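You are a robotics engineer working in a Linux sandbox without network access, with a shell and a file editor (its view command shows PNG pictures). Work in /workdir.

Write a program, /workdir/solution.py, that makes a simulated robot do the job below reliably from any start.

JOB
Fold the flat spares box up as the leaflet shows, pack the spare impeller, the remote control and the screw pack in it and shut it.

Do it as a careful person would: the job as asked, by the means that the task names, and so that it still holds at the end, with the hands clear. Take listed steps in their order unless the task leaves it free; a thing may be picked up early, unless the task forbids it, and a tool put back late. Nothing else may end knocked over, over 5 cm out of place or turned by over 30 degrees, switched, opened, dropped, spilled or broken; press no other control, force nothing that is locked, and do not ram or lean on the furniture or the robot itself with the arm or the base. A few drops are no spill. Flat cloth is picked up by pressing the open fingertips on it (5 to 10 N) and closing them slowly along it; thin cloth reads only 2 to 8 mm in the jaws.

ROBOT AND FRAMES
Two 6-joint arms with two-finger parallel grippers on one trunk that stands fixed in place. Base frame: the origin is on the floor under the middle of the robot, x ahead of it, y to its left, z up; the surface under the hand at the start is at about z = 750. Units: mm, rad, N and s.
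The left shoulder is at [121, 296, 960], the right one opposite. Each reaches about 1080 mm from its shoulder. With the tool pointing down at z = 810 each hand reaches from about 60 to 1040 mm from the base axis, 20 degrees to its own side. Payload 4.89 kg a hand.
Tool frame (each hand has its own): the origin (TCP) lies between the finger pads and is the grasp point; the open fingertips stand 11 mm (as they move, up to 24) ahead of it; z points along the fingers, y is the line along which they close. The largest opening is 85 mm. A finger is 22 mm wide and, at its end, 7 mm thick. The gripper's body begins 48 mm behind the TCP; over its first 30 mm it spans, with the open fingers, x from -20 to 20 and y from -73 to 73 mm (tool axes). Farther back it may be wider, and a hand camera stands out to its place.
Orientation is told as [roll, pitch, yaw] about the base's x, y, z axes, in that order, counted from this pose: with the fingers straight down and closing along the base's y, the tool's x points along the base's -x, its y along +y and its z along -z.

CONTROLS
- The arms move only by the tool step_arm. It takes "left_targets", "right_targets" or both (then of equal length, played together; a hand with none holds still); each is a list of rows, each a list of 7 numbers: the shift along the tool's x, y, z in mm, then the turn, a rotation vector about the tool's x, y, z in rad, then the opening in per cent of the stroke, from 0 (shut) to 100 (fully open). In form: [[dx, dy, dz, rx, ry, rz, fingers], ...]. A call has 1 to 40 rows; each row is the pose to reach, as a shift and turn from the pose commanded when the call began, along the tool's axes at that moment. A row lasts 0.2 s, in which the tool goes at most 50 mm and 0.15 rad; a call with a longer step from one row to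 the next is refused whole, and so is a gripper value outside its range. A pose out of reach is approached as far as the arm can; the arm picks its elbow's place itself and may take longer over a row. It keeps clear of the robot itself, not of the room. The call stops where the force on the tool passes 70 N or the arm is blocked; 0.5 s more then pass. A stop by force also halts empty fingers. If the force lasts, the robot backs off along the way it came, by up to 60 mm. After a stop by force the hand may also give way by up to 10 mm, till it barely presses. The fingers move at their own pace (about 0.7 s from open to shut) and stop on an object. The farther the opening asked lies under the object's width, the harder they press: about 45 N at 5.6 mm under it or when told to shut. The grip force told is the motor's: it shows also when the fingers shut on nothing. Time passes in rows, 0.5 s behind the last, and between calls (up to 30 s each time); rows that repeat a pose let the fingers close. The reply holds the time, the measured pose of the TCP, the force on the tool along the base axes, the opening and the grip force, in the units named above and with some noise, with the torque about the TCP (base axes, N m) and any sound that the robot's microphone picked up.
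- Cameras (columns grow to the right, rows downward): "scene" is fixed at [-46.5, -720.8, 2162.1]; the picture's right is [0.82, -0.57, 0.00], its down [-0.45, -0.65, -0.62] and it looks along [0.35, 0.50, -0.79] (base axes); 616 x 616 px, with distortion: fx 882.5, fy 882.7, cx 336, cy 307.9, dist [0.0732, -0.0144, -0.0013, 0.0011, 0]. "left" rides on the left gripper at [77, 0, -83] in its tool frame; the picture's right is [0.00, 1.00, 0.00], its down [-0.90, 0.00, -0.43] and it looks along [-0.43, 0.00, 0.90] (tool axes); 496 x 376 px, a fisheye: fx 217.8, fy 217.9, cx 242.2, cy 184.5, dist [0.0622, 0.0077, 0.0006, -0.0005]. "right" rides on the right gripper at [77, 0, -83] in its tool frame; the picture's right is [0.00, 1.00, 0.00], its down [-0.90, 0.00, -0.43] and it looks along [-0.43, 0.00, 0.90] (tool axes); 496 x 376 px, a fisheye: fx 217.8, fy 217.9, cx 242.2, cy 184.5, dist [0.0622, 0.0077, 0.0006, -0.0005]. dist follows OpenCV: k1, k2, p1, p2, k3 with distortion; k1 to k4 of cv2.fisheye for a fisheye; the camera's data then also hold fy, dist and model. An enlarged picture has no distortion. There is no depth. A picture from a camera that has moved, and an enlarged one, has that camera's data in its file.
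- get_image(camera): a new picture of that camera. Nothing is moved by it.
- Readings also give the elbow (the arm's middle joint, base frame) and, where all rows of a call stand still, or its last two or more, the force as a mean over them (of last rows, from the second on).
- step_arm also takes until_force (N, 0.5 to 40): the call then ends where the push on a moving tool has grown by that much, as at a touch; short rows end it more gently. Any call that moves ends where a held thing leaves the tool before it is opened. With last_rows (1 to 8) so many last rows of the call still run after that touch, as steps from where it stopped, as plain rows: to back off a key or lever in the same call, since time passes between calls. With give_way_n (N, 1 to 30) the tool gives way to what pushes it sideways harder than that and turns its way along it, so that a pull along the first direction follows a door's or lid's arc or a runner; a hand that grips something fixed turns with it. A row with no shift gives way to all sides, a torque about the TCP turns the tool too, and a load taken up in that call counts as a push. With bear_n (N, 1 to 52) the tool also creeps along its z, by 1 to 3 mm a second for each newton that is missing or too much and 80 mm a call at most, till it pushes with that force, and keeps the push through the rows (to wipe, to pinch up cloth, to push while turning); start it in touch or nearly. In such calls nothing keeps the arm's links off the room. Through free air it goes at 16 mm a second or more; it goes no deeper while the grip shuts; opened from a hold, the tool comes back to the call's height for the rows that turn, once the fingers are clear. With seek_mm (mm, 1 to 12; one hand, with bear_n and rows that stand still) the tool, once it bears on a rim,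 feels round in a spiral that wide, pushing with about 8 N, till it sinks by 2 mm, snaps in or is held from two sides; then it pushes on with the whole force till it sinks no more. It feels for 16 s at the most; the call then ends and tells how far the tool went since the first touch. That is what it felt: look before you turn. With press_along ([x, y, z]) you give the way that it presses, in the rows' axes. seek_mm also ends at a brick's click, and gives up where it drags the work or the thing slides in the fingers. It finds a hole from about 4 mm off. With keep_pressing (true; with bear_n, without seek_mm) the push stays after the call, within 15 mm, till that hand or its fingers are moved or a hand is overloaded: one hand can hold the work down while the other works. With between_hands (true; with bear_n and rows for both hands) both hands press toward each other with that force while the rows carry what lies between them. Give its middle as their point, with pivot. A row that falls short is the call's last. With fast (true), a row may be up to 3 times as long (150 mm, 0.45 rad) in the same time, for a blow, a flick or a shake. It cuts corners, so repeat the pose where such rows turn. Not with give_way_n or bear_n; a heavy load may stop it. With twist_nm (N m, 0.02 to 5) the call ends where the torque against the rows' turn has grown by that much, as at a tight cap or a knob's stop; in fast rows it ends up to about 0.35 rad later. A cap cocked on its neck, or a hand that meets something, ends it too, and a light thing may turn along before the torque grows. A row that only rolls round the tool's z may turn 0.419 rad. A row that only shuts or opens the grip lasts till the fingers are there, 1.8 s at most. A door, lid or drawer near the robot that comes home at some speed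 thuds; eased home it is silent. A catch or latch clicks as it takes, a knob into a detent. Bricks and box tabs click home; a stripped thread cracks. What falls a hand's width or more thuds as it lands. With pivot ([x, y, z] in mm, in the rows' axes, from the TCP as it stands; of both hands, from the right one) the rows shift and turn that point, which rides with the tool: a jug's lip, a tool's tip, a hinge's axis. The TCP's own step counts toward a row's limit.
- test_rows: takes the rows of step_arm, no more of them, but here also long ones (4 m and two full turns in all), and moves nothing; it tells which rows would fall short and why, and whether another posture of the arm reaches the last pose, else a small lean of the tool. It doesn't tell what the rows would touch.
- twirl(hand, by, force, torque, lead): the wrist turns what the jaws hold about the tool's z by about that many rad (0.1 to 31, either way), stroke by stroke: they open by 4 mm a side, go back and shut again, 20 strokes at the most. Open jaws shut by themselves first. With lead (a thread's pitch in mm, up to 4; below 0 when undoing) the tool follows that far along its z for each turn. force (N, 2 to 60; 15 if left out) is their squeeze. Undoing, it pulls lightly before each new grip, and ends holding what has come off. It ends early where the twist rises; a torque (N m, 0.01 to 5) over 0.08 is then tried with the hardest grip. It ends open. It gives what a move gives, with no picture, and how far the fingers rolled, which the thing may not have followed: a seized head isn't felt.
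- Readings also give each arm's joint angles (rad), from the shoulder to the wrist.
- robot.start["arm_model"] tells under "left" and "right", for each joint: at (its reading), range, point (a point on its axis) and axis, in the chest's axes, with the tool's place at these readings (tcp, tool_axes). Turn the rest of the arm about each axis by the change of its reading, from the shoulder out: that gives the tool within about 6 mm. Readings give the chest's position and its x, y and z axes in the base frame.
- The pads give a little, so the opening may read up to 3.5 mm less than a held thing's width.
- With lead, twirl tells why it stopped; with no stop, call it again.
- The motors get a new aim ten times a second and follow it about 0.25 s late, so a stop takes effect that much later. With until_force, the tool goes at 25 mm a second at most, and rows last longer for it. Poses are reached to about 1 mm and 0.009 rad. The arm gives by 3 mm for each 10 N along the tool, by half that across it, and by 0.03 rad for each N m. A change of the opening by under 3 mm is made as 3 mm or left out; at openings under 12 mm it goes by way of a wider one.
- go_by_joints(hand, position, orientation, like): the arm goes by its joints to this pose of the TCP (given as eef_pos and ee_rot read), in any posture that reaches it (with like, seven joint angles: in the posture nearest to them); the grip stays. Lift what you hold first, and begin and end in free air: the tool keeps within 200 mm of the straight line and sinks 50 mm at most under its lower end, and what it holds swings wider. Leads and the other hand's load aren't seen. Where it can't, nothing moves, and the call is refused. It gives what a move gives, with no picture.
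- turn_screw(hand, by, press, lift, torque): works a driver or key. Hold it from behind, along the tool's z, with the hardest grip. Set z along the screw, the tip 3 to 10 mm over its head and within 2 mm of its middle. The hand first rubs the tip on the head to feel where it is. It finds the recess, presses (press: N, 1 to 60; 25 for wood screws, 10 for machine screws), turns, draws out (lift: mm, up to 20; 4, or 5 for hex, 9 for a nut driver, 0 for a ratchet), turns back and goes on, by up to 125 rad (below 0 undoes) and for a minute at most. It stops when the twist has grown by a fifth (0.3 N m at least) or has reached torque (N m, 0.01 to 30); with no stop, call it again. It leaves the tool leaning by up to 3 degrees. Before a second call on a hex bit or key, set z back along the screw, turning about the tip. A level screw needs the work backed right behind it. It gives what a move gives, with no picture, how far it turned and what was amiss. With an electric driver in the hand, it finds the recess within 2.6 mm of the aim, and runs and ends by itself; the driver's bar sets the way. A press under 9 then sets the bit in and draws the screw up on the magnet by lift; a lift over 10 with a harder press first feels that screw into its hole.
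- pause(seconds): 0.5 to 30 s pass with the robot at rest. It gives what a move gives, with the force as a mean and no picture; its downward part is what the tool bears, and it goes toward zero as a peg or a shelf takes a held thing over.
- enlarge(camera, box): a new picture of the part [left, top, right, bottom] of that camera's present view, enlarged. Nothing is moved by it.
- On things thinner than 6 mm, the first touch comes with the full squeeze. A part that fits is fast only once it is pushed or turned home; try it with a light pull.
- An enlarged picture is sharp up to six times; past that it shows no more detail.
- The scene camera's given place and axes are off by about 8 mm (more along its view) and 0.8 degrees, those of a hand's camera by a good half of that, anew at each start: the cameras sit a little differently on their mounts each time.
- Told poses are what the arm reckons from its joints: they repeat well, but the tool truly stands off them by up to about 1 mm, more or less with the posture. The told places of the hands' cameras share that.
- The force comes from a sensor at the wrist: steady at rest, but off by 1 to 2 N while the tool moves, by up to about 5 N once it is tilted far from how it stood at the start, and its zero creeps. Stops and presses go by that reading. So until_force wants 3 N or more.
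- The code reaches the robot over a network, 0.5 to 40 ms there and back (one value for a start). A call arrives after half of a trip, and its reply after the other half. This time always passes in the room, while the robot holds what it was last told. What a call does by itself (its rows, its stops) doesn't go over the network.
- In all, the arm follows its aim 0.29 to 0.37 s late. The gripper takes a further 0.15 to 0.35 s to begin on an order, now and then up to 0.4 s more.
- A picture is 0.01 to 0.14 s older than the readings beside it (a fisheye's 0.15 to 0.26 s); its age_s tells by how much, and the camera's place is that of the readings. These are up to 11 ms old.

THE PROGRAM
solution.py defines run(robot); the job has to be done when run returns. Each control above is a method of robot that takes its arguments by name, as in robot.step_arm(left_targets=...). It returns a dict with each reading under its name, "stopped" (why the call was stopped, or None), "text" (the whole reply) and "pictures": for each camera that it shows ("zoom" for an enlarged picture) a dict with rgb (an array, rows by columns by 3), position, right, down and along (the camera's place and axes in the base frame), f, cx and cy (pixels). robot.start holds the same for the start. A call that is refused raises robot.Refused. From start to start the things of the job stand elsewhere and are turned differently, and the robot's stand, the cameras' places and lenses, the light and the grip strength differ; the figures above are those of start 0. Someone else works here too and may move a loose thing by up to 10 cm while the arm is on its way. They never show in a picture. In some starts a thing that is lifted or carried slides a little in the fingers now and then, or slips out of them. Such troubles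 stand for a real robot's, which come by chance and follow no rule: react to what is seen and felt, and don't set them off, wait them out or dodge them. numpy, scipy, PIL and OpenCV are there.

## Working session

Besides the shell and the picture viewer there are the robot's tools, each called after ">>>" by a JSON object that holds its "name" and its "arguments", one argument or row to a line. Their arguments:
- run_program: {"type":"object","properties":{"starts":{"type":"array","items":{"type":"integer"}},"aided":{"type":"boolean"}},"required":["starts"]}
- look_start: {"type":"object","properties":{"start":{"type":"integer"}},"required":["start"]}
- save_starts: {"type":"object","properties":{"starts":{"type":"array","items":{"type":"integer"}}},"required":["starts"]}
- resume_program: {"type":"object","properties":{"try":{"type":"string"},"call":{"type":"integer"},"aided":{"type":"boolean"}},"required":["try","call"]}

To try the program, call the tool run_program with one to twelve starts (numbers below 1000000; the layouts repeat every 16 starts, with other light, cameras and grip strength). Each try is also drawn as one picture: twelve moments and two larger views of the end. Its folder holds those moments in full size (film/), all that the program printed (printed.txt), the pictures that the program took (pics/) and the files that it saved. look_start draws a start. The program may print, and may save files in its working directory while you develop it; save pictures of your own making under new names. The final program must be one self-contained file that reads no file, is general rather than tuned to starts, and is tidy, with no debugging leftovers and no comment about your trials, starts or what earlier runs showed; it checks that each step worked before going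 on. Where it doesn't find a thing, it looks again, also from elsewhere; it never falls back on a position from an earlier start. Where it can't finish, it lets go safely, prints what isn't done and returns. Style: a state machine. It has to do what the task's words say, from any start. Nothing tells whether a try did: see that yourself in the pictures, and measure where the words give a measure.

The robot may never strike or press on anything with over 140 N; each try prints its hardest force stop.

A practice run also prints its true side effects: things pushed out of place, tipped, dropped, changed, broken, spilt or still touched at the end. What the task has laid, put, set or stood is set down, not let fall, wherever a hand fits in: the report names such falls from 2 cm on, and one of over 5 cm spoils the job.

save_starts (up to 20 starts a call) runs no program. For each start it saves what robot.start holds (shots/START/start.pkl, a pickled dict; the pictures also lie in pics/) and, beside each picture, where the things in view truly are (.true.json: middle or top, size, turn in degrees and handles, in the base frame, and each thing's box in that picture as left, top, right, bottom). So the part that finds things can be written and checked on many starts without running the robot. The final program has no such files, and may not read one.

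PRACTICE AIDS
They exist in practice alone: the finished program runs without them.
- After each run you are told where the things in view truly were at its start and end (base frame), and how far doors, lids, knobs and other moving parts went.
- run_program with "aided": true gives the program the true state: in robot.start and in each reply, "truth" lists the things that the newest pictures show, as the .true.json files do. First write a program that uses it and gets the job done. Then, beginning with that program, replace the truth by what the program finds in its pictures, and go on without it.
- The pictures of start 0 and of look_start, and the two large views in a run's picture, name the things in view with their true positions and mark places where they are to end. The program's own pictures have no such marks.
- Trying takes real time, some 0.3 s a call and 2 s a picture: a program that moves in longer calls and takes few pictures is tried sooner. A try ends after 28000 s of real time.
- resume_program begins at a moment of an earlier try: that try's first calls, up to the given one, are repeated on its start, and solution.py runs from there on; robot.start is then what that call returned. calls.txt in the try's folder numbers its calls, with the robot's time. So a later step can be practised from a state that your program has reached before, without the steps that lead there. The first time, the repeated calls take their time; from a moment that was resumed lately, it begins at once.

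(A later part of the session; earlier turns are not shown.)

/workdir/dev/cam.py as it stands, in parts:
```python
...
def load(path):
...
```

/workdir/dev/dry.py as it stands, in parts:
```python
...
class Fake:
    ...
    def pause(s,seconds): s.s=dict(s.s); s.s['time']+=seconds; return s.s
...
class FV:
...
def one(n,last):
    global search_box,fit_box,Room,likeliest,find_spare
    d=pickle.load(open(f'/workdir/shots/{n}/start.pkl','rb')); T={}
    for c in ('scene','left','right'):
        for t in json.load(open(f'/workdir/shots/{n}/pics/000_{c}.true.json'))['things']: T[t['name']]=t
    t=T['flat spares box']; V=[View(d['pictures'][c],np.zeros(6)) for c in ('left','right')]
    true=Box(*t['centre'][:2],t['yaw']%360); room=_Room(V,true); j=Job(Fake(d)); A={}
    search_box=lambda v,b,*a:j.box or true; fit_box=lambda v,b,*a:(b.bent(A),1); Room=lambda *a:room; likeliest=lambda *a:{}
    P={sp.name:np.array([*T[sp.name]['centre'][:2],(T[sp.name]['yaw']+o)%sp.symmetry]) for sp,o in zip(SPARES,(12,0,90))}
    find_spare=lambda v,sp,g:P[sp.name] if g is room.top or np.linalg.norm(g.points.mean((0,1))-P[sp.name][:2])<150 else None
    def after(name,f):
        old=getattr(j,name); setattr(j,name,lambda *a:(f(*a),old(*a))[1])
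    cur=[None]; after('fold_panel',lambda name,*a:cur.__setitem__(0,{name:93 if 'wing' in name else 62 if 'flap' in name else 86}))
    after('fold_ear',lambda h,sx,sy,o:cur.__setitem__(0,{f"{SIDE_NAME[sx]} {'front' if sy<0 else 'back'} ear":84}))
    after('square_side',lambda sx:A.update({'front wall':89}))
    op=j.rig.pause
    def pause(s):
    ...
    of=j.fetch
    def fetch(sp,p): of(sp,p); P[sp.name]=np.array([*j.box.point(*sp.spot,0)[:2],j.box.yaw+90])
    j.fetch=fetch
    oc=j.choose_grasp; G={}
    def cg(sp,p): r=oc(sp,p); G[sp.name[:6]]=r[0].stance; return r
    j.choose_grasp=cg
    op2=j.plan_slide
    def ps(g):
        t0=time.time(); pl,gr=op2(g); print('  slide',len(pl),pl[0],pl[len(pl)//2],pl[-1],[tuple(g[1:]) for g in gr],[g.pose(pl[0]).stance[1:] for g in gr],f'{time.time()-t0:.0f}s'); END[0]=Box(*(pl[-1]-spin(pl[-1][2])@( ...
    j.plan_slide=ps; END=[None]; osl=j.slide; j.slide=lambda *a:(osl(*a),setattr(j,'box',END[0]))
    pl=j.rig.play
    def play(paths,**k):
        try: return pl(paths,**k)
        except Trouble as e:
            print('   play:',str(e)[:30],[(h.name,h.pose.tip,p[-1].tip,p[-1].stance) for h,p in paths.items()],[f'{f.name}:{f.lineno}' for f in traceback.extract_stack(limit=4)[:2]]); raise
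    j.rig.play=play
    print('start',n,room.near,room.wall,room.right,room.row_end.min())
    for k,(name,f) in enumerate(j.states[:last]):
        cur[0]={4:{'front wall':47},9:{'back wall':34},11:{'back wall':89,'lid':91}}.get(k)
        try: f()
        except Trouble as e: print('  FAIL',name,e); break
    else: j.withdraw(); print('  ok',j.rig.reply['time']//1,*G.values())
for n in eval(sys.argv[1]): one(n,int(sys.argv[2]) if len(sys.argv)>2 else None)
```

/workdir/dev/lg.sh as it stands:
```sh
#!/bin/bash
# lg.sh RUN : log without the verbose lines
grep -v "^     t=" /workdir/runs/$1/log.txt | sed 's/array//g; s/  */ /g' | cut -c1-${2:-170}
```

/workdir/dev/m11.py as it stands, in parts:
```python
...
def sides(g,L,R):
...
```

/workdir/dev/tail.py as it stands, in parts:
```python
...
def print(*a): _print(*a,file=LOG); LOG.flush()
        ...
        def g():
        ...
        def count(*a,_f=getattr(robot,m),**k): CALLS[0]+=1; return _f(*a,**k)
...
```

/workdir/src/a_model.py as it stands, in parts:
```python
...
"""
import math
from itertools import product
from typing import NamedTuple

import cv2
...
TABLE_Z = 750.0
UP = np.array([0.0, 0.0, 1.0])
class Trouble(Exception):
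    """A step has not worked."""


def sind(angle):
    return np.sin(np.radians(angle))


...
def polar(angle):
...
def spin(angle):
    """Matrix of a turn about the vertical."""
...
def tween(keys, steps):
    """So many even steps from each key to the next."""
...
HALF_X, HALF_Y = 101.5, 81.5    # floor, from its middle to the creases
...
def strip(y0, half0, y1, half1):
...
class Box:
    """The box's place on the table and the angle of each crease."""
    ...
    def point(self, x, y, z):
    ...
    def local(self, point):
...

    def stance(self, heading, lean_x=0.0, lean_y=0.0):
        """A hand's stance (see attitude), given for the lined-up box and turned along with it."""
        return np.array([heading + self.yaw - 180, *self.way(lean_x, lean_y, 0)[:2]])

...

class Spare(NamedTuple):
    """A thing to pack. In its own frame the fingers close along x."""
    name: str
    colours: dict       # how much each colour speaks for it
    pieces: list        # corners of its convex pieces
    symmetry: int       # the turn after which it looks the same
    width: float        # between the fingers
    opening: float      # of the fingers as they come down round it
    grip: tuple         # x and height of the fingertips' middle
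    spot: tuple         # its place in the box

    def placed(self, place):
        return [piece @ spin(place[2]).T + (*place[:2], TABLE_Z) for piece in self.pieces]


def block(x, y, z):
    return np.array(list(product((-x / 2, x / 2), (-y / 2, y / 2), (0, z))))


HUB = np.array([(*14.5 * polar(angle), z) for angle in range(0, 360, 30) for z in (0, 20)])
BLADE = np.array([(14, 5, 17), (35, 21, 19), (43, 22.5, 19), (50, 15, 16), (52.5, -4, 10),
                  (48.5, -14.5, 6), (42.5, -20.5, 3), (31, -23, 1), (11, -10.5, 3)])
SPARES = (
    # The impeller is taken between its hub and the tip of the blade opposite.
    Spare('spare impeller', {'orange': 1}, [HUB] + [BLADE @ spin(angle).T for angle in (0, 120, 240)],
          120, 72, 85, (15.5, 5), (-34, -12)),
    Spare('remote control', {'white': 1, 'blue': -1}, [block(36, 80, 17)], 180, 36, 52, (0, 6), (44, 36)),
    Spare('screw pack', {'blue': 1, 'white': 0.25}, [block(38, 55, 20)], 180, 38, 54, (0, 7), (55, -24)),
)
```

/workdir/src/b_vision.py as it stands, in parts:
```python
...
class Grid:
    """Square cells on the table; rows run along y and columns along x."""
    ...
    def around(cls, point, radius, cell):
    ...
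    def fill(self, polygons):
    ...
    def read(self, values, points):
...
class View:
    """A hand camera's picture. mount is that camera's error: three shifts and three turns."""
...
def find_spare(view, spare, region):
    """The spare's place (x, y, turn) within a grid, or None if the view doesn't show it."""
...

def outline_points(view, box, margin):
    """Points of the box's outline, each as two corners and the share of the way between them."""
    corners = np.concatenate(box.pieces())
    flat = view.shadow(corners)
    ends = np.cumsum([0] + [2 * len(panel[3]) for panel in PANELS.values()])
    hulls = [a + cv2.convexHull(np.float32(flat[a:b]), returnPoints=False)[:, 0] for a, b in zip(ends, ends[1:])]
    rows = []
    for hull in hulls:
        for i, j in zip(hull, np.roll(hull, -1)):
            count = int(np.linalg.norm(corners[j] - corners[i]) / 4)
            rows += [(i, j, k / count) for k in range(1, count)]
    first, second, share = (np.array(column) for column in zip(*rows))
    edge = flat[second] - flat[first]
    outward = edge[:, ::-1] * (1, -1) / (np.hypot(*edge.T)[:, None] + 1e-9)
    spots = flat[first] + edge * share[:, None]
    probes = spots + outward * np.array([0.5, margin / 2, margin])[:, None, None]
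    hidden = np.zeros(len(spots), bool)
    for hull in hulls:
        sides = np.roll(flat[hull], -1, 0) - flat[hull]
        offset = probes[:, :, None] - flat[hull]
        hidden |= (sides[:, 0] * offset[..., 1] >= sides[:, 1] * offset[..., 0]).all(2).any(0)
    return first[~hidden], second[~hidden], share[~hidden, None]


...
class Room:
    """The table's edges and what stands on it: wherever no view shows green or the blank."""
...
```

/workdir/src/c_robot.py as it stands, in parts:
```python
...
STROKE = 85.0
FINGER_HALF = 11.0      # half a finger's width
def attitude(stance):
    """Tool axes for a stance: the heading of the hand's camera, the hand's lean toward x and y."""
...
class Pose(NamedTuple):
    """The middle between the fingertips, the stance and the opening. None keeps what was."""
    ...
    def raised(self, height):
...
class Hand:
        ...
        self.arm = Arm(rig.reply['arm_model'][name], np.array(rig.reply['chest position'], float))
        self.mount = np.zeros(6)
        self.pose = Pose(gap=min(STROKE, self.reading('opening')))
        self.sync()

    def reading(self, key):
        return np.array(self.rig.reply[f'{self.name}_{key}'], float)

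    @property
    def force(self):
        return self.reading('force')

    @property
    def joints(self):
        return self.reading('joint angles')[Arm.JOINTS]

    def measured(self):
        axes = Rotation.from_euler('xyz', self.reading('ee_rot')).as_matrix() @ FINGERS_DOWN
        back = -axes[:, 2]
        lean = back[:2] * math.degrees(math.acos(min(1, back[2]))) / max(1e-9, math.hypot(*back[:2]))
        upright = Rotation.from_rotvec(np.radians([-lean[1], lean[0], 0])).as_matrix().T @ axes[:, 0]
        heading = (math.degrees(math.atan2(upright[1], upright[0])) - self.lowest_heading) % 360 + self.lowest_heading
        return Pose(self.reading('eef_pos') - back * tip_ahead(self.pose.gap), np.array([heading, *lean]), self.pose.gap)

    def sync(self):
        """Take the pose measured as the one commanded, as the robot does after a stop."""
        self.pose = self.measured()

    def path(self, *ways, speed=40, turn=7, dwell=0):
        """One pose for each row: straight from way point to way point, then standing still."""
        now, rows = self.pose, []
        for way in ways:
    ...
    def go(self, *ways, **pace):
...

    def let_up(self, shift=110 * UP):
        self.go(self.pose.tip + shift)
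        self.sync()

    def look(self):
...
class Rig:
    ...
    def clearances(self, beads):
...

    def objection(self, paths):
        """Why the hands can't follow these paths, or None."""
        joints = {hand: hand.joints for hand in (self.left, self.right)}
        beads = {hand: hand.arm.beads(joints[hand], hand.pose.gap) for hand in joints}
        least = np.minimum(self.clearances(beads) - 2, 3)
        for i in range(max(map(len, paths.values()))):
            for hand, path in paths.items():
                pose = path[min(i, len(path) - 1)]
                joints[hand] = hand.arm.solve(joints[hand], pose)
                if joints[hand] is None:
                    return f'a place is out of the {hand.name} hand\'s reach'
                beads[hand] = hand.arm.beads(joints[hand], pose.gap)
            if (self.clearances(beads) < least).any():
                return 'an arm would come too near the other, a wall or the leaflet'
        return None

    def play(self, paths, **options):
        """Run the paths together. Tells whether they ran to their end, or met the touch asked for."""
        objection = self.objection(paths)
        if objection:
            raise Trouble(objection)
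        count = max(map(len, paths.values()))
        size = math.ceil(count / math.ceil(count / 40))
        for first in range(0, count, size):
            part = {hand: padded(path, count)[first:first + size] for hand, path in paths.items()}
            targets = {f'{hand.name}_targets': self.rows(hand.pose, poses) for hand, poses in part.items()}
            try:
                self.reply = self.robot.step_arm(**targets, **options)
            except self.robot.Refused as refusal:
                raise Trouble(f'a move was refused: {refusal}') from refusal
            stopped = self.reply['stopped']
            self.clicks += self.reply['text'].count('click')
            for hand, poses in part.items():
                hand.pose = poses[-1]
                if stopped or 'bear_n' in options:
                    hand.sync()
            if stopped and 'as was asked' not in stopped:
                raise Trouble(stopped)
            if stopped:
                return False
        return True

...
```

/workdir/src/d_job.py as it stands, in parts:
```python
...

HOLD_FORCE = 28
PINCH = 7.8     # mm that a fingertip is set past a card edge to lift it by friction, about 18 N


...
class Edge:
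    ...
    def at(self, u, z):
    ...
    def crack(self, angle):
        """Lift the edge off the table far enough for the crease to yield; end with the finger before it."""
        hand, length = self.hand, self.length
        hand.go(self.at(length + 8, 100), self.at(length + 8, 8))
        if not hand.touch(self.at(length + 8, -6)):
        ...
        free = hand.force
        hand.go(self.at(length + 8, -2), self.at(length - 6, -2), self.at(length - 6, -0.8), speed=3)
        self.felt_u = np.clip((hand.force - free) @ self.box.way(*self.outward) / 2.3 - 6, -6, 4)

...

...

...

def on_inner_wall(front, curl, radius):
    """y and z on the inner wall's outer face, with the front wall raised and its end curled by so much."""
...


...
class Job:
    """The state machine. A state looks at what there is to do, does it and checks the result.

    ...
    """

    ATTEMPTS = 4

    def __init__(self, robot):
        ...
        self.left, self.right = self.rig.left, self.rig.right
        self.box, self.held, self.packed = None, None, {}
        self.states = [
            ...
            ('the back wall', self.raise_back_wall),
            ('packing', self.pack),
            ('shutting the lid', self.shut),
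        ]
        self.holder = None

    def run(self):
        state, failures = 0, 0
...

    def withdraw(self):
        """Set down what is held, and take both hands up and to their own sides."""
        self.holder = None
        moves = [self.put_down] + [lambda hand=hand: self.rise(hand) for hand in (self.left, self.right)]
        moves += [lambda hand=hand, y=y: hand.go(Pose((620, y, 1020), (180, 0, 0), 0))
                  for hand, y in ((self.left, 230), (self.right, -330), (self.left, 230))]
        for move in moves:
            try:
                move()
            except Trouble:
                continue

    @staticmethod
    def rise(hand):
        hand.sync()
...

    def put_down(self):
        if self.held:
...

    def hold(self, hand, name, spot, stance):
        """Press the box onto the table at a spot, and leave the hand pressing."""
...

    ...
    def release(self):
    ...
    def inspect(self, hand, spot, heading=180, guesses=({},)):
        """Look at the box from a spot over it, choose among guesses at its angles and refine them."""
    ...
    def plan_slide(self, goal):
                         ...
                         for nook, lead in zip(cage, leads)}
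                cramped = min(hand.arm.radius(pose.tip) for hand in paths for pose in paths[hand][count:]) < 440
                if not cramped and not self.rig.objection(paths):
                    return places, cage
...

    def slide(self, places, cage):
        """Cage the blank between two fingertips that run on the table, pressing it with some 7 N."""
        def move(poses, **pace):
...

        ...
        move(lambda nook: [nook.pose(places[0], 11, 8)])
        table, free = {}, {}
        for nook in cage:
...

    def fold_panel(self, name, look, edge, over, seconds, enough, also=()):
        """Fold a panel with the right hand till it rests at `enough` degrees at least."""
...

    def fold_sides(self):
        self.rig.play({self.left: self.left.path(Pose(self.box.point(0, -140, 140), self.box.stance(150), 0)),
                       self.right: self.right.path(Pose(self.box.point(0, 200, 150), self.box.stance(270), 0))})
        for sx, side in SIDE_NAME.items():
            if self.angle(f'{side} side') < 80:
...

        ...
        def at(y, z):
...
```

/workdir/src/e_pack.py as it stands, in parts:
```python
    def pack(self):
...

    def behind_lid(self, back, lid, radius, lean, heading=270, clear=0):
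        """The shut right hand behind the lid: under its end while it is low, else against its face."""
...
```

>>> {"name": "run_program", "arguments": {
  "starts": [3],
  "aided": true
}}

```text
start 3: the program ran to its end; ended at 193 s after 141 calls; force stops 0; side effects: none; picture: runs/046_start3/film.png
truly, at the start (base frame, mm): flat spares box middle [619.0, 110.0, 751.0], turned 156.0 degrees; spare impeller middle [980.0, 269.0, 760.0], turned -56.0 degrees; flat spares box inside top [618.0, 108.0, 753.0], turned 156.0 degrees; remote control middle [641.0, 405.0, 758.0], turned -117.0 degrees; screw pack middle [742.0, 425.0, 760.0], turned 108.0 degrees; flat spares box right front ear middle [545.0, 260.0, 751.0], turned to -0.0 degrees (shut 90.0, open 0.0); flat spares box lid middle [533.0, -83.0, 751.0], turned to 0.0 degrees (shut 90.0, open 0.0); flat spares box back wall middle [575.0, 11.0, 751.0], turned to -0.0 degrees (shut 90.0, open 0.0); flat spares box left lid wing middle [639.0, -134.0, 751.0], turned to 0.0 degrees (shut 90.0, open 0.0); flat spares box right lid wing middle [425.0, -39.0, 751.0], turned to 0.0 degrees (shut 90.0, open 0.0); flat spares box left back ear middle [692.0, -40.0, 751.0], turned to 0.0 degrees (shut 90.0, open 0.0); flat spares box lid flap middle [493.0, -173.0, 751.0], turned to 0.0 degrees (shut 90.0, open 0.0); flat spares box right back ear middle [458.0, 64.0, 751.0], turned to 0.0 degrees (shut 90.0, open 0.0); flat spares box inner wall middle [687.0, 263.0, 751.0], turned to -0.0 degrees (shut 90.0, open 0.0); flat spares box wall top middle [675.0, 236.0, 751.0], turned to -0.0 degrees (shut 90.0, open 0.0); flat spares box front wall middle [663.0, 209.0, 751.0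], turned to -0.0 degrees (shut 90.0, open 0.0)
truly, at the end (base frame, mm): flat spares box middle [651.0, 181.0, 752.0], turned 126.0 degrees; spare impeller middle [980.0, 269.0, 760.0], turned -56.0 degrees; flat spares box inside top [649.0, 180.0, 753.0], turned 126.0 degrees; remote control middle [641.0, 409.0, 758.0], turned -113.0 degrees; screw pack middle [742.0, 425.0, 760.0], turned 108.0 degrees; flat spares box right side middle [575.0, 285.0, 752.0], turned to -0.0 degrees (shut 90.0, open 0.0); flat spares box front wall middle [738.0, 245.0, 752.0], turned to -0.0 degrees (shut 90.0, open 0.0); flat spares box right front ear middle [663.0, 348.0, 752.0], turned to 0.1 degrees (shut 90.0, open 0.0); flat spares box back wall middle [563.0, 118.0, 752.0], turned to 0.0 degrees (shut 90.0, open 0.0); flat spares box right back ear middle [488.0, 222.0, 752.0], turned to 0.0 degrees (shut 90.0, open 0.0); flat spares box wall top middle [763.0, 262.0, 752.0], turned to 0.0 degrees (shut 90.0, open 0.0); flat spares box inner wall middle [786.0, 280.0, 752.0], turned to 0.0 degrees (shut 90.0, open 0.0); flat spares box left side middle [726.0, 78.0, 752.0], turned to -0.0 degrees (shut 90.0, open 0.0); flat spares box left front ear middle [813.0, 141.0, 752.0], turned to -0.0 degrees (shut 90.0, open 0.0); flat spares box left back ear middle [639.0, 15.0, 752.0], turned to 0.1 degrees (shut 90.0, open 0.0); flat spares box lid middle [480.0, 57.0, 751.0], turned to 0.0 degrees (shut 90.0, open 0.0)
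truly, parts that move: flat spares box right front ear turns from 90 (shut) to 0 (open) degrees: -0 at the start, -0 to 0.1 on the way, 0.1 at the end; flat spares box lid turns from 90 (shut) to 0 (open) degrees: 0 at the start, 0 to 0 on the way, 0 at the end; flat spares box back wall turns from 90 (shut) to 0 (open) degrees: -0 at the start, -0 to -0 on the way, 0 at the end; flat spares box left lid wing turns from 90 (shut) to 0 (open) degrees: 0 at the start, 0 to 0 on the way, 0 at the end; flat spares box right lid wing turns from 90 (shut) to 0 (open) degrees: 0 at the start, 0 to 0 on the way, 0 at the end; flat spares box left back ear turns from 90 (shut) to 0 (open) degrees: 0 at the start, 0 to 0.1 on the way, 0.1 at the end; flat spares box lid flap turns from 90 (shut) to 0 (open) degrees: 0 at the start, 0 to 0 on the way, 0 at the end; flat spares box right back ear turns from 90 (shut) to 0 (open) degrees: 0 at the start, 0 to 0.1 on the way, 0 at the end
```

```bash
cd /workdir && dev/lg.sh 046_start3 | head -20
```

```text
-1 -1 -1 0 [-0.6 0.2] [1.4 1.2] [3.1 3.1] [1.2 1.5 4.3] [-0.7 3.6 6.1] err [ -2. 49. -14.]
-0.4 -1 -1 0 [-0.5 0.3] [0.2 0.1] [0.6 3. ] [-0.5 0.3 -0.1] [-0.5 -5. 8.5] err [ 4.7 -13.6 3. ]
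0 -1 -1 0 [-0.5 0.4] [0. 0.4] [0.2 2.9] [3.2 1.9 0.1] [-1.1 3.8 7.5] err [-4.7 12.1 -4. ]
0.6 -1 -1 0 [-0.4 0.3] [0.1 0.2] [0. 0.] [-1.8 0.9 2.6] [-0.9 -1.4 3. ] err [ 5.9 -5. 1. ]
 play: an arm would come too near the other, a wall or the leaflet [('left', ([433. , 111.8, 758. ]), ([142., 0., 0.])), ('right', ([654.8, -66.9, 758. ]), ([232., 0., 0.
test: an arm would come too near the other, a wall or the leaflet
 find_bo #8 t=65 [634.7 141.7 142.1] err[-2.3 -2.3 0.1] ag0.94
-1 -1 -1 0 [-0.5 0.3] [1.3 1.1] [3. 3.] [0.9 0.3 3.5] [-1.1 3.3 5.1] err [ -5.1 46.3 -13. ]
 ! right hand out of reach, approached as far as the arm can: row 4 (row 4: the arm would meet the other arm; short by 5.0 mm and 0.0 rad)
-0.4 -1 -1 0 [-0.3 0.4] [ 0. -0.1] [0.8 0.3] [ 0.6 -0.9 0.4] [-0.3 0.1 0.2] err [ 4.8 -6.4 1. ]
0 -1 -1 0 [-0.6 0.5] [ 0.1 -0.1] [0.4 2.6] [3.7 0.1 1.5] [0. 3.1 6. ] err [-3.5 17.4 -5. ]
 ! right hand out of reach, approached as far as the arm can: row 4 (row 4: the arm would meet the other arm; short by 23.0 mm and 0.0 rad)
0.6 -1 -1 0 [-0.5 0.3] [-0.1 -0.1] [-0. 0.] [-1.8 1.4 2.9] [-0.9 -2.2 2.5] err [ 4.6 -6.6 1. ]
 play: an arm would come too near the other, a wall or the leaflet [('left', ([446.1, 206.3, 758. ]), ([126., 0., 0.])), ('right', ([610. , -26.7, 758. ]), ([216., 0., 0.
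test: an arm would come too near the other, a wall or the leaflet
 play: an arm would come too near the other, a wall or the leaflet [('right', ([445.1, 213.6, 910.2]), ([125. , -0. , -0.2]))] rise
 low agreement 0.83 #16
 find_bo #16 t=130 [647.7 180.4 126.3] err[-3.3 -0.6 0.3] ag0.83
 ! right hand out of reach, approached as far as the arm can: row 15 (row 15: the arm would meet the other arm; short by 27.0 mm and 0.035 rad)
 ! left hand out of reach, approached as far as the arm can: row 3 (row 3: the arm would meet the other arm; short by 5.0 mm and 0.0 rad)
```

```bash
cd /workdir
python3 - <<'EOF'
p='src/a_model.py'; s=open(p).read()
a=s.index("class Spare(NamedTuple):")
s=s[:a]+'''class Spare(NamedTuple):
    """A thing to pack. Its place is x, y and its turn."""
    name: str
    colours: dict       # how much each colour speaks for it
    pieces: list        # corners of its convex pieces
    symmetry: int       # the turn after which it looks the same
    grips: tuple        # each the fingertips' middle (x, y), the turn of their closing line and the width
    spot: tuple         # its usual place in the box

    def placed(self, place):
        return [piece @ spin(place[2]).T + (*place[:2], TABLE_Z) for piece in self.pieces]

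    def footprint(self, place):
        return [cv2.convexHull(np.float32(piece[:, :2]))[:, 0] for piece in self.placed(place)]


def block(x, y, z):
    return np.array(list(product((-x / 2, x / 2), (-y / 2, y / 2), (0, z))))


HUB = np.array([(*14.5 * polar(angle), z) for angle in range(0, 360, 30) for z in (0, 20)])
BLADE = np.array([(13, 7.5, 17), (31, 27, 19), (38.5, 29.5, 19), (46.5, 23.5, 16), (52.5, 5, 10),
                  (50, -6, 6), (45.5, -13, 3), (34.5, -17, 1), (12.5, -8.5, 3)])
SPARES = (
    # The impeller is taken by the tip of one blade and the nook between the other two.
    Spare('spare impeller', {'orange': 1.6}, [HUB] + [BLADE @ spin(angle).T for angle in (0, 120, 240)],
          120, ((16, 0, 0, 71),), (-38, -10)),
    Spare('remote control', {'white': 1, 'blue': -1}, [block(36, 80, 17)],
          180, ((0, 0, 0, 36), (0, 24, 0, 36), (0, -24, 0, 36)), (46, 28)),
    Spare('screw pack', {'blue': 1, 'white': 0.25}, [block(38, 55, 20)],
          180, ((0, 0, 0, 38), (0, 0, 90, 55)), (50, -28)),
)


'''
open(p,'w').write(s)

p='src/b_vision.py'; s=open(p).read()
s=s.replace('''def outline_points(''','''def find_spares(view, region):
    """The footprint of each spare that the view shows within a grid, by name."""
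    places = ((spare, find_spare(view, spare, region)) for spare in SPARES)
    return {spare.name: spare.footprint(place) for spare, place in places if place is not None}


def crowding(centre, polygons):
    """A measure of how far sets of points come within 4 mm of these polygons."""
    grid = Grid.around(centre, 200, 2)
    taken = grid.fill(polygons)
    taken[0, 0] = 1
    closeness = np.maximum(0, 4 - ndimage.distance_transform_edt(1 - taken) * grid.cell)
    return lambda points: grid.read(closeness, points).sum(-1)


def outline_points(''',1)
open(p,'w').write(s)

p='src/c_robot.py'; s=open(p).read()
s=s.replace('''    def objection(self, paths):
        """Why the hands can't follow these paths, or None."""''','''    def objection(self, paths, margin=3):
        """Why the hands can't follow these paths, or None."""''')
s=s.replace("least = np.minimum(self.clearances(beads) - 2, 3)","least = np.minimum(self.clearances(beads) - 2, margin)")
s=s.replace('''            stopped = self.reply['stopped']
            self.clicks += self.reply['text'].count('click')
            for hand, poses in part.items():
                hand.pose = poses[-1]
                if stopped or 'bear_n' in options:
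                    hand.sync()
            if stopped and 'as was asked' not in stopped:
                raise Trouble(stopped)
''','''            stopped, text = self.reply['stopped'], self.reply['text']
            self.clicks += text.count('click')
            for hand, poses in part.items():
                hand.pose = poses[-1]
                if stopped or 'bear_n' in options:
                    hand.sync()
            if 'out of reach' in text and any(np.linalg.norm(hand.measured().tip - hand.pose.tip) > 8 for hand in part):
                raise Trouble('a hand has fallen short of its aim')
            if stopped and 'as was asked' not in stopped:
                raise (Slip if 'left the tool' in stopped else Trouble)(stopped)
''')
s=s.replace('''    def let_up(self''','''    @property
    def gripping(self):
        return self.reading('finger_force') > 8 and self.reading('opening') > 8

    def grip(self, width):
        """Close the fingers just enough to hold a thing of about that width, letting it settle between them."""
        for gap in np.arange(width - 2.5, width - 16, -3.5):
            for _ in range(2):
                with suppress(Slip):
                    self.go(Pose(gap=gap))
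            self.rig.pause(0.5)
            if self.gripping:
                return
        raise Trouble('the fingers close on nothing')

    def let_up(self''')
open(p,'w').write(s)

p='src/a_model.py'; s=open(p).read()
s=s.replace("import math\n","import math\nfrom contextlib import suppress\nfrom functools import partial\n")
s=s.replace('''    """A step has not worked."""
''','''    """A step has not worked."""


class Slip(Trouble):
    """What the fingers held has left them."""
''')
open(p,'w').write(s)

p='src/d_job.py'; s=open(p).read()
s=s.replace("self.box, self.held, self.packed = None, None, {}","self.box, self.holder, self.spares = None, None, list(SPARES)")
s=s.replace("""            ('packing', self.pack),
""","""            ('packing one spare', partial(self.pack, 1)),
            ('packing a second spare', partial(self.pack, 2)),
            ('packing the third spare', partial(self.pack, 3)),
""").replace("""        ]
        self.holder = None
""","""        ]
""").replace("ATTEMPTS = 4","ATTEMPTS = 5")
a=s.index("    def withdraw(self):"); b=s.index("    @staticmethod\n    def rise")
s=s[:a]+'''    def withdraw(self):
        """Take both hands up and to their own sides. One may have to wait for the other."""
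        self.holder = None
        for hand in (self.left, self.right, self.left):
            with suppress(Trouble):
                self.rise(hand)
        for hand, y in ((self.left, 230), (self.right, -330), (self.left, 230)):
            with suppress(Trouble):
                hand.go(Pose((620, y, 1020), (180, 0, 0), 0))

'''+s[b:]
a=s.index("    def put_down(self):"); b=s.index("    def hold(self")
s=s[:a]+s[b:]
s=s.replace("if not cramped and not self.rig.objection(paths):","if not cramped and not self.rig.objection(paths, margin=20):")
s=s.replace("for pose in paths[hand][count:]) < 440","for pose in paths[hand][count:]) < 450")
a=s.index("        table, free = {}, {}"); b=s.index("    def fold_panel")
s=s[:a]+'''        aim = {}
        for nook in cage:
            if not nook.hand.touch(nook.pose(places[0], 11, -5)):
                raise Trouble('the table was not felt')
            aim[nook] = nook.height(places[0]) - SLIDE_DEPTH
        move(lambda nook: [nook.pose(places[0], out, aim[nook]) for out in (11, 0)], speed=4)
        for first in range(1, len(places), 10):
            stretch = places[first:first + 10]
            move(lambda nook: [nook.pose(place, 0, aim[nook]) for place in stretch])
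            heights = {nook: nook.height(stretch[-1]) for nook in cage}
            if any(heights[nook] > aim[nook] + SLIDE_DEPTH + 1.8 for nook in cage):
                break
            aim = {nook: min(heights[nook] - SLIDE_DEPTH, aim[nook] + 0.3) for nook in cage}
        move(lambda nook: [nook.pose(stretch[-1], 8, height) for height in (2, 160)])

'''+s[b:]
s=s.replace('''"""Cage the blank between two fingertips that run on the table, pressing it with some 7 N."""''','''"""Cage the blank between two fingertips that run on the table; stop if one climbs onto the card."""''')
s=s.replace('''PINCH = 7.8     # mm''','''SLIDE_DEPTH = 1.1   # mm that a sliding fingertip is aimed under the table: less and it climbs, more and it judders
PINCH = 7.8         # mm''')
s=s.replace("hand.go(self.at(length + 8, -2), self.at(length - 6, -2), self.at(length - 6, -0.8), speed=3)","hand.go(self.at(length + 8, -SLIDE_DEPTH), self.at(length - 6, -SLIDE_DEPTH), self.at(length - 6, -0.8), speed=3)")
open(p,'w').write(s)

p='src/e_pack.py'; s=open(p).read()
b=s.index("    def behind_lid(")
s='''    def pack(self, count):
        """Fetch spares till so many of them are seen in the box."""
        self.release()
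        self.right.go(Pose(self.box.point(0, 330, 270), self.box.stance(180), 0))
        for _ in range(4):
            seen = find_spares(self.inspect(self.left, (-45, -10, 180)), Grid.around(self.box.origin, 110, 2))
            packed = {name: shapes for name, shapes in seen.items() if self.box.contains(np.concatenate(shapes).mean(0))}
            if len(packed) >= count:
                return
            spare = next(spare for spare in self.spares if spare.name not in packed)
            self.fetch(spare, sum(packed.values(), []))
        raise Trouble(f'the {spare.name} does not get into the box')

    def seek(self, spare):
        for x, y, z, lean in ((760, 290, 960, -15), (900, 370, 900, -25), (600, 330, 960, -15), (900, 150, 900, -25),
                              (760, 60, 960, -15), (560, 60, 960, 0), (760, -200, 980, -15), (540, -200, 980, 0)):
            pose = Pose(np.array([x, y, z]), np.array([180, lean, -5]), 0)
            if not self.rig.objection({self.left: self.left.path(pose)}):
                self.left.go(pose)
                place = find_spare(self.left.look(), spare, self.rig.room.top)
                if place is not None:
                    return place
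        raise Trouble(f'the {spare.name} is not in sight')

    def choose_grasp(self, spare, place, obstacles=()):
        """The most upright grasp that the arm can reach and that leaves the fingers room."""
        crowded, options = crowding(place, [*obstacles, self.box.footprint()]), []
        for grip, turn, pitch, roll in product(spare.grips, range(-360, 361, spare.symmetry), range(-42, 43, 6), range(-18, 19, 6)):
            grasp = Grasp(spare, grip, place[2] + turn, pitch, roll)
            pose = grasp.pose(place)
            camera = pose.tip + attitude(pose.stance) @ (77, 0, -106)
            if 10 < pose.stance[0] < 305 and camera[2] > TABLE_Z + 45:
                awkward = abs(pitch) + abs(roll) * pose.gap / 15 + abs(pose.stance[0] - 180) / 15
                options.append((awkward + 15 * spare.grips.index(grip), grasp, pose))
        for _, grasp, pose in sorted(options, key=lambda option: option[0]):
            if not crowded(finger_points(pose)) and not self.rig.objection({self.left: self.left.path(pose.raised(60), pose)}):
                return grasp
        self.spares.sort(key=lambda other: other is spare)
        raise Trouble(f'the {spare.name} is out of reach or hemmed in')

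    def choose_spot(self, grasp, packed):
        """The pose for setting a spare down in the box, clear of the others, the walls, the wings and the flap."""
        box, crowded, options = self.box, crowding(self.box.origin, packed), []
        for heading in (box.yaw, box.yaw - 90):
            turned = grasp._replace(turn=grasp.turn + heading - grasp.heading)
            place = np.array([*box.origin[:2], turned.turn])
            pose = turned.pose(place)._replace(gap=grasp.width + RELEASE)
            outline = np.concatenate([tween([*shape, shape[0]], 6) for shape in grasp.spare.footprint(place)])
            knuckles = [pose.tip + attitude(pose.stance) @ (x, y * (pose.gap / 2 + 29), -49) for x in (-15, 15) for y in (-1, 1)]
            spans = box.local(np.array(knuckles))[:, :2], (outline - box.origin[:2]) @ box.axes[:2, :2]
            points = np.concatenate([outline, finger_points(pose)])
            for spot in product(range(-60, 61, 3), repeat=2):
                outside = overhang(spans[0] + spot, (-100, -73), (100, 80)) + overhang(spans[1] + spot, (-90, -63), (90, 72))
                shift = box.way(*spot, 0)
                cost = 100 * outside + 5 * crowded(points + shift[:2]) + math.dist(spot, grasp.spare.spot)
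                options.append((cost, pose._replace(tip=pose.tip + shift, gap=None)))
        return min(options, key=lambda option: option[0])[1]

    def come_over(self, spare):
        """Bring the open hand over a spare, till a look from there shows that it has stayed in its place."""
        hand, place, others = self.left, self.seek(spare), []
        for _ in range(5):
            above = self.choose_grasp(spare, place, others).pose(place).raised(60)
            hand.go(above)
            view = hand.look()
            place = find_spare(view, spare, Grid.around(place, 180, 2))
            if place is None:
                place = self.seek(spare)
                continue
            seen = find_spares(view, Grid.around(place, 130, 2))
            others = sum((shapes for name, shapes in seen.items() if name != spare.name), [])
            grasp = self.choose_grasp(spare, place, others)
            if np.linalg.norm(grasp.pose(place).raised(60).tip - above.tip) < 15:
                return grasp, place
        raise Trouble(f'the {spare.name} does not stay in its place')

    def fetch(self, spare, packed):
        """Carry a spare low over the table and set it down in the box.

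        One that could only be reached at a slant is set down before the box, to be taken anew.
        """
        hand, box = self.left, self.box
        grasp, place = self.come_over(spare)
        start = grasp.pose(place)
        height, front = start.tip[2] - TABLE_Z, box.point(0, -175, 0)
        out = np.array([min(start.tip[0], self.rig.room.row_end.min() - 90), *start.tip[1:]]) + 30 * UP
        if math.hypot(grasp.pitch, grasp.roll) > 15:
            end = Pose(front + height * UP, start.stance)
            way = [out, end.raised(30)]
        else:
            end = self.choose_spot(grasp, packed)
            before = box.point(box.local(end.tip)[0], -145, height)
            way = [out, Pose(front + (height + 30) * UP, end.stance), before + 68 * UP, end.raised(68)]
        hand.go(start.raised(32))
        if hand.touch(start, force=5, speed=5) and hand.measured().tip[2] - start.tip[2] > 3:
            raise Trouble('a finger has come down on something')
        try:
            hand.grip(grasp.width)
            hand.go(start.tip + 30 * UP, speed=10)
            hand.go(*way, speed=30)
            if not hand.gripping:
                raise Slip(f'the {spare.name} has slipped out')
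            hand.touch(end, force=4, speed=5)
        except Trouble:
            if hand.gripping:
                hand.touch(np.append(hand.pose.tip[:2], start.tip[2]), force=4, speed=5)
            raise
        finally:
            hand.go(Pose(gap=grasp.width + RELEASE))
        hand.go(hand.pose.raised(100), speed=20)

'''+s[b:]
open(p,'w').write(s)

p='src/d_job.py'; s=open(p).read()
s=s.replace('''def on_inner_wall(''','''class Grasp(NamedTuple):
    """One of a spare's grips, the spare's turn, and the hand's lean across and along the closing line."""
    spare: Spare
    grip: tuple
    turn: float
    pitch: float
    roll: float

    @property
    def heading(self):
        return self.turn + self.grip[2] - 90

    @property
    def width(self):
        return self.grip[3]

    def pose(self, place):
        gap = min(STROKE, self.width + 16)
        stance = np.array([self.heading, *(self.pitch * polar(self.heading) + self.roll * polar(self.heading - 90))])
        height = max(6, 2.5 + FINGER_HALF * sind(abs(self.pitch)) + gap / 2 * sind(abs(self.roll)))
        touch = np.array([*place[:2], TABLE_Z]) + spin(self.turn) @ (*self.grip[:2], 13)
        along = attitude(stance)[:, 2]
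        return Pose(touch + along * (height - 13) / along[2], stance, gap)


def finger_points(pose):
    """Points (x, y) that cover the ends of the open fingers."""
    offsets = [(x, side * (pose.gap / 2 + y), 0) for side in (-1, 1) for x in (-11, 0, 11) for y in (0, 7, 14)]
    return (pose.tip + np.array(offsets) @ attitude(pose.stance).T)[:, :2]


def overhang(points, low, high):
    return max(0, np.max(low - points), np.max(points - high))


def on_inner_wall(''',1)
s=s.replace("HOLD_FORCE = 28\n","HOLD_FORCE = 28\nRELEASE = 7         # mm that the fingers open beyond a spare's width to let it go\n")
open(p,'w').write(s)

p='src/a_model.py'; s=open(p).read()
s=s.replace('''    def stance(self, heading''','''    def contains(self, point):
        x, y, _ = self.local(np.append(point, TABLE_Z))
        return abs(x) < HALF_X and abs(y) < HALF_Y

    def footprint(self):
        """The floor's outline, with the room that a hand needs beside a wall."""
        return np.array([self.point(x, y, 0)[:2] for x, y in strip(-HALF_Y - 15, HALF_X + 15, HALF_Y + 15, HALF_X + 15)])

    def stance(self, heading''',1)
open(p,'w').write(s)

p='dev/dry.py'; s=open(p).read()
s=s.replace("def fetch(sp,p): of(sp,p); P[sp.name]=np.array([*j.box.point(*sp.spot,0)[:2],j.box.yaw+90])","""def fetch(sp,p):
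        END[1]=None; of(sp,p); g=END[2]; e=j.left.pose; g=g._replace(turn=g.turn+e.stance[0]-g.heading)
        P[sp.name]=np.array([*(e.tip-g.pose((0,0)).tip)[:2],g.turn]); G[sp.name]=np.array([*j.box.local(np.append(P[sp.name][:2],0))[:2],e.stance[0]])""")
s=s.replace("def cg(sp,p): r=oc(sp,p); G[sp.name[:6]]=r[0].stance; return r","def cg(sp,p,o): r=END[2]=oc(sp,p,o); G.setdefault(sp.name[:6],np.array([r.heading,r.pitch,r.roll,sp.grips.index(r.grip)])); return r")
s=s.replace("END=[None];","END=[None]*3;").replace("11:{'back wall':89","13:{'back wall':89").replace("zip(SPARES,(12,0,90))","zip(SPARES,(0,0,90))")
s=s.replace("    def after(name,f):","    for k,v in eval(sys.argv[3] if len(sys.argv)>3 else '{}').items(): P[SPARES[k].name]+=v\n    def after(name,f):")
s=s.replace("int(sys.argv[2]) if len(sys.argv)>2 else None","eval(sys.argv[2]) if len(sys.argv)>2 else None")
open(p,'w').write(s)
EOF
time python3 dev/dry.py "range(16)" 2>&1 | sed 's/array//g; s/  */ /g; s/\.\([] ]\)/\1/g' | cut -c1-200 | grep -v "^start"
```

```text
 slide 62 [537 33 125] [600 -20 165] [ 613 -188 180] [(1, -1, 0), (-1, 1, 1)] [([ 0., -0]), ([-0., 0])] 0s
 ok 582.0 [202 0 0 0] [-39 -9 180] [149 -6 0 0] [ 45 27 180] [221 0 0 0] [ 48 -30 90]
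 slide 141 [503 29 23] [ 650 -260 65] [ 617 -188 180] [(1, 1, 1), (-1, 1, 1)] [([-0., -0]), ([0., 0])] 2s
 play: an arm would come too near the [('left', ([ 476., -274., 910]), ([617., 20., 890]), ([150., 0., 0])), ('right', ([ 758., -274., 910]), ([ 617., -320., 900]), ([270., 0., 0]))] ['<module>:82', '
 FAIL the side walls an arm would come too near the other, a wall or the leaflet
 slide 38 [730 -84 196] [ 618 -132 196] [ 620 -188 180] [(1, -1, 0), (-1, 1, 0)] [([0., 0]), ([-0., -0])] 0s
 ok 577.0 [173 0 0 0] [-39 -9 180] [253 0 0 0] [ 45 27 180] [90 0 0 0] [ 48 -30 90]
 slide 58 [591 48 156] [573 -23 177] [ 620 -188 180] [(1, 1, 0), (-1, 1, 0)] [([ 0., -0]), ([-0., 0])] 0s
 ok 582.0 [214 12 0 0] [-39 -9 180] [153 0 0 0] [ 45 27 180] [108 0 0 0] [ 48 -30 90]
 slide 34 [565 -3 178] [ 585 -103 178] [ 597 -188 180] [(1, 1, 0), (-1, 1, 0)] [([ 0., -0]), ([-0., 0])] 0s
 ok 577.0 [179 0 0 0] [-39 -9 180] [232 0 0 0] [ 45 27 180] [103 0 0 0] [ 48 -30 90]
 slide 39 [567 2 186] [ 587 -109 186] [ 620 -188 180] [(1, 1, 0), (-1, 1, 0)] [([0., 0]), ([-0., -0])] 0s
 ok 580.0 [221 0 0 0] [-39 -9 180] [171 0 -6 0] [45 27 90] [160 0 0 0] [ 48 -33 90]
 slide 93 [615 -13 56] [650 -60 132] [ 620 -188 180] [(1, 1, 0), (-1, 1, 1)] [([-0., -0]), ([0., 0])] 0s
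 ok 591.0 [165 0 0 0] [-39 -9 180] [146 0 0 0] [ 45 27 180] [194 0 0 0] [ 48 -30 90]
 slide 35 [575 -94 167] [566 -89 180] [ 620 -188 180] [(1, -1, 0), (-1, 1, 0)] [([ 0., -0]), ([-0., 0])] 0s
 ok 577.0 [160 0 0 0] [-39 -9 180] [92 0 0 0] [ 45 27 180] [254 12 0 1] [ 39 -42 90]
 slide 78 [559 68 96] [ 597 -162 112] [ 620 -188 180] [(1, -1, 0), (-1, 1, 1)] [([ 0., -0]), ([-0., 0])] 0s
 ok 589.0 [139 0 0 0] [-39 -9 180] [266 0 0 0] [ 45 27 180] [231 0 0 0] [ 48 -30 90]
 slide 126 [749 34 15] [650 60 107] [ 624 -188 180] [(1, 1, 1), (-1, 1, 1)] [([-0., -0]), ([0., 0])] 0s
 play: an arm would come too near the [('left', ([ 483., -274., 910]), ([624., 20., 890]), ([150., 0., 0])), ('right', ([ 765., -274., 910]), ([ 624., -320., 900]), ([270., 0., 0]))] ['<module>:82', '
 FAIL the side walls an arm would come too near the other, a wall or the leaflet
 slide 61 [807 -82 190] [630 -63 188] [ 620 -188 180] [(1, -1, 0), (-1, 1, 0)] [([0., 0]), ([-9., -2])] 0s
 ok 586.0 [138 0 0 0] [-39 -9 180] [245 0 0 0] [ 45 27 180] [268 0 0 0] [ 48 -30 90]
 slide 131 [768 70 11] [650 60 100] [ 628 -188 180] [(1, 1, 1), (-1, 1, 1)] [([-0., -0]), ([0., 0])] 0s
 play: an arm would come too near the [('left', ([ 487., -274., 910]), ([628., 20., 890]), ([150., 0., 0])), ('right', ([ 769., -274., 910]), ([ 628., -320., 900]), ([270., 0., 0]))] ['<module>:82', '
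 FAIL the side walls an arm would come too near the other, a wall or the leaflet
 slide 48 [683 53 163] [600 -60 175] [ 620 -188 180] [(1, -1, 0), (-1, 1, 0)] [([ 0., -0]), ([-0., 0])] 0s
 ok 580.0 [136 0 0 0] [-39 -9 180] [265 0 0 0] [ 45 27 180] [172 0 0 0] [ 48 -30 90]
 slide 32 [ 784 -104 180] [ 691 -129 180] [ 628 -188 180] [(1, -1, 0), (-1, 1, 0)] [([ 0., -0]), ([-0., 0])] 0s
 ok 578.0 [214 0 0 0] [-39 -9 180] [263 0 0 0] [ 45 27 180] [252 0 0 0] [ 48 -30 90]
 slide 110 [596 -1 49] [ 650 -260 97] [ 620 -188 180] [(1, 1, 1), (-1, 1, 1)] [([-0., -0]), ([0., 0])] 0s
 play: an arm would come too near the [('left', ([ 479., -274., 910]), ([620., 20., 890]), ([150., 0., 0])), ('right', ([ 761., -274., 910]), ([ 620., -320., 900]), ([270., 0., 0]))] ['<module>:82', '
 FAIL the side walls an arm would come too near the other, a wall or the leaflet
 slide 59 [705 10 209] [600 -20 188] [ 620 -188 180] [(1, -1, 0), (-1, 1, 0)] [([0., 0]), ([-1., -1])] 1s
 ok 585.0 [128 0 0 0] [-39 -9 180] [95 0 0 0] [ 45 27 180] [92 0 0 0] [ 48 -30 90]
real	1m8.520s
user	1m8.439s
sys	0m0.173s
```

```bash
cd /workdir && python3 - <<'EOF'
p='src/d_job.py'; s=open(p).read()
s=s.replace('''        self.rig.play({self.left: self.left.path(Pose(self.box.point(0, -140, 140), self.box.stance(150), 0)),
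                       self.right: self.right.path(Pose(self.box.point(0, 200, 150), self.box.stance(270), 0))})
''','''        self.left.go(Pose(self.box.point(0, -140, 140), self.box.stance(150), 0))
        self.right.go(Pose(self.box.point(0, 200, 150), self.box.stance(270), 0))
''')
s=s.replace("self.rig.objection(paths, margin=20)","self.rig.objection(paths, apart=20)")
open(p,'w').write(s)
p='src/c_robot.py'; s=open(p).read()
s=s.replace("def objection(self, paths, margin=3):","def objection(self, paths, apart=3):").replace("np.minimum(self.clearances(beads) - 2, margin)","np.minimum(self.clearances(beads) - 2, (apart, 3, 3))")
open(p,'w').write(s)
EOF
cat > dev/t5.py <<'EOF'
import sys
sys.argv=['','[]']; exec(open('/workdir/dev/dry.py').read())
from collections import Counter
C=Counter()
for n in range(16):
    d=pickle.load(open(f'/workdir/shots/{n}/start.pkl','rb')); T={}
    for c in ('scene','left','right'):
        for t in json.load(open(f'/workdir/shots/{n}/pics/000_{c}.true.json'))['things']: T[t['name']]=t
    t=T['flat spares box']; V=[View(d['pictures'][c],np.zeros(6)) for c in ('left','right')]
    room=Room(V,Box(*t['centre'][:2],t['yaw']%360)); j=Job(Fake(d)); j.rig.room=room; j.box=Box(620,-120,180)
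    j.right.go(Pose((620,-450,1020),(180,0,0),0)); j.left.go(Pose((760,290,960),(180,-15,-5),0))
    for sp,o in zip(SPARES,(0,0,90)):
        for a in range(0,360,60):
            p=np.array([*(T[sp.name]['centre'][:2]+100*polar(a+n*7)),(T[sp.name]['yaw']+o)%sp.symmetry])
            foot=room.row_end[np.abs(room.row_y-p[1])<50]
            if p[1]>room.wall-55 or (len(foot) and p[0]>foot.min()-55): C['skip']+=1; continue
            try: g=j.choose_grasp(sp,p); C[int(math.hypot(g.pitch,g.roll)//8*8)]+=1
            except Trouble: C['fail']+=1; print(n,sp.name,p,room.wall,foot.min())
print(C)
EOF
time python3 dev/t5.py;  python3 dev/dry.py "[1,9,10,11,14,15]" 3 2>&1 | sed 's/array//g; s/  */ /g; s/\.\([] ]\)/\1/g' | cut -c1-200 | grep -v "^start"
```

```text
Counter({0: 220, 'skip': 21, 16: 20, 8: 12, 32: 8, 24: 7})
 slide 141 [503 29 23] [ 650 -260 65] [ 617 -188 180] [(1, 1, 1), (-1, 1, 1)] [([-0., -0]), ([0., 0])] 2s
 ok 158.0
 slide 126 [749 34 15] [650 60 107] [ 624 -188 180] [(1, 1, 1), (-1, 1, 1)] [([-0., -0]), ([0., 0])] 0s
 ok 155.0
 slide 61 [807 -82 190] [630 -63 188] [ 620 -188 180] [(1, -1, 0), (-1, 1, 0)] [([0., 0]), ([-9., -2])] 0s
 ok 137.0
 slide 131 [768 70 11] [650 60 100] [ 628 -188 180] [(1, 1, 1), (-1, 1, 1)] [([-0., -0]), ([0., 0])] 0s
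 ok 156.0
 slide 110 [596 -1 49] [ 650 -260 97] [ 620 -188 180] [(1, 1, 1), (-1, 1, 1)] [([-0., -0]), ([0., 0])] 0s
 ok 150.0
 slide 59 [705 10 209] [600 -20 188] [ 620 -188 180] [(1, -1, 0), (-1, 1, 0)] [([0., 0]), ([-1., -1])] 1s
 ok 137.0
real	0m46.527s
user	0m46.587s
sys	0m0.124s
```

```bash
cd /workdir && python3 dev/mk.py verb=lining,pack,shut,lock
```

```text
(no output)
```

>>> {"name": "run_program", "arguments": {
  "starts": [10],
  "aided": true
}}

```text
start 10: the program ran to its end; ended at 795 s after 447 calls; force stops 0; side effects: none; picture: runs/047_start10/film.png
truly, at the start (base frame, mm): flat spares box middle [795.0, -15.0, 751.0], turned -170.0 degrees; spare impeller middle [949.0, 273.0, 760.0], turned -12.0 degrees; flat spares box inside top [795.0, -17.0, 753.0], turned -170.0 degrees; remote control middle [833.0, 383.0, 758.0], turned 155.0 degrees; screw pack middle [711.0, 285.0, 760.0], turned -92.0 degrees; flat spares box right side middle [669.0, -38.0, 751.0], turned to 0.0 degrees (shut 90.0, open 0.0); flat spares box right back ear middle [688.0, -144.0, 751.0], turned to 0.0 degrees (shut 90.0, open 0.0); flat spares box right front ear middle [650.0, 68.0, 751.0], turned to -0.0 degrees (shut 90.0, open 0.0); flat spares box right lid wing middle [718.0, -247.0, 751.0], turned to 0.0 degrees (shut 90.0, open 0.0); flat spares box back wall middle [814.0, -121.0, 751.0], turned to -0.0 degrees (shut 90.0, open 0.0); flat spares box front wall middle [775.0, 92.0, 751.0], turned to -0.0 degrees (shut 90.0, open 0.0); flat spares box wall top middle [770.0, 121.0, 751.0], turned to -0.0 degrees (shut 90.0, open 0.0); flat spares box lid middle [833.0, -223.0, 751.0], turned to 0.0 degrees (shut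 90.0, open 0.0); flat spares box inner wall middle [765.0, 150.0, 751.0], turned to -0.0 degrees (shut 90.0, open 0.0)
truly, at the end (base frame, mm): flat spares box middle [632.0, -122.0, 751.0], turned 180.0 degrees; spare impeller middle [678.0, -109.0, 763.0], turned 27.0 degrees; flat spares box inside top [632.0, -124.0, 753.0], turned 180.0 degrees; remote control middle [588.0, -148.0, 761.0], turned 90.0 degrees; screw pack middle [585.0, -92.0, 763.0], turned 90.0 degrees; flat spares box back wall middle [632.0, -204.0, 778.0], turned to 89.9 degrees (shut 90.0, open 0.0); flat spares box right back ear middle [559.0, -200.0, 778.0], turned to 89.6 degrees (shut 90.0, open 0.0); flat spares box left back ear middle [704.0, -201.0, 778.0], turned to 89.6 degrees (shut 90.0, open 0.0); flat spares box lid middle [632.0, -127.0, 802.0], turned to 91.8 degrees (shut 90.0, open 0.0); flat spares box right lid wing middle [536.0, -124.0, 782.0], turned to 93.0 degrees (shut 90.0, open 0.0); flat spares box right side middle [530.0, -121.0, 778.0], turned to 89.4 degrees (shut 90.0, open 0.0); flat spares box left lid wing middle [728.0, -125.0, 782.0], turned to 92.8 degrees (shut 90.0, open 0.0); flat spares box left side middle [734.0, -122.0, 778.0], turned to 89.4 degrees (shut 90.0, open 0.0); flat spares box wall top middle [632.0, -43.0, 805.0], turned to 81.5 degrees (shut 90.0, open 0.0); flat spares box front wall middle [632.0, -40.0, 778.0], turned to 89.5 degrees (shut 90.0, open 0.0); flat spares box inner wall middle [632.0, -47.0, 779.0], turned to 97.7 degrees (shut 90.0, open 0.0)
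truly, parts that move: flat spares box right side turns from 90 (shut) to 0 (open) degrees: 0 at the start, 0 to 147.5 on the way, 89.4 at the end; flat spares box right back ear turns from 90 (shut) to 0 (open) degrees: 0 at the start, -30.4 to 145.2 on the way, 89.6 at the end; flat spares box right front ear turns from 90 (shut) to 0 (open) degrees: -0 at the start, -30.4 to 138.7 on the way, 89.6 at the end; flat spares box right lid wing turns from 90 (shut) to 0 (open) degrees: 0 at the start, 0 to 157.2 on the way, 93 at the end; flat spares box back wall turns from 90 (shut) to 0 (open) degrees: -0 at the start, -0.2 to 90.5 on the way, 89.9 at the end; flat spares box front wall turns from 90 (shut) to 0 (open) degrees: -0 at the start, -0 to 91.1 on the way, 89.5 at the end; flat spares box wall top turns from 90 (shut) to 0 (open) degrees: -0 at the start, -0 to 81.5 on the way, 81.5 at the end; flat spares box lid turns from 90 (shut) to 0 (open) degrees: 0 at the start, -0.7 to 91.8 on the way, 91.8 at the end
```

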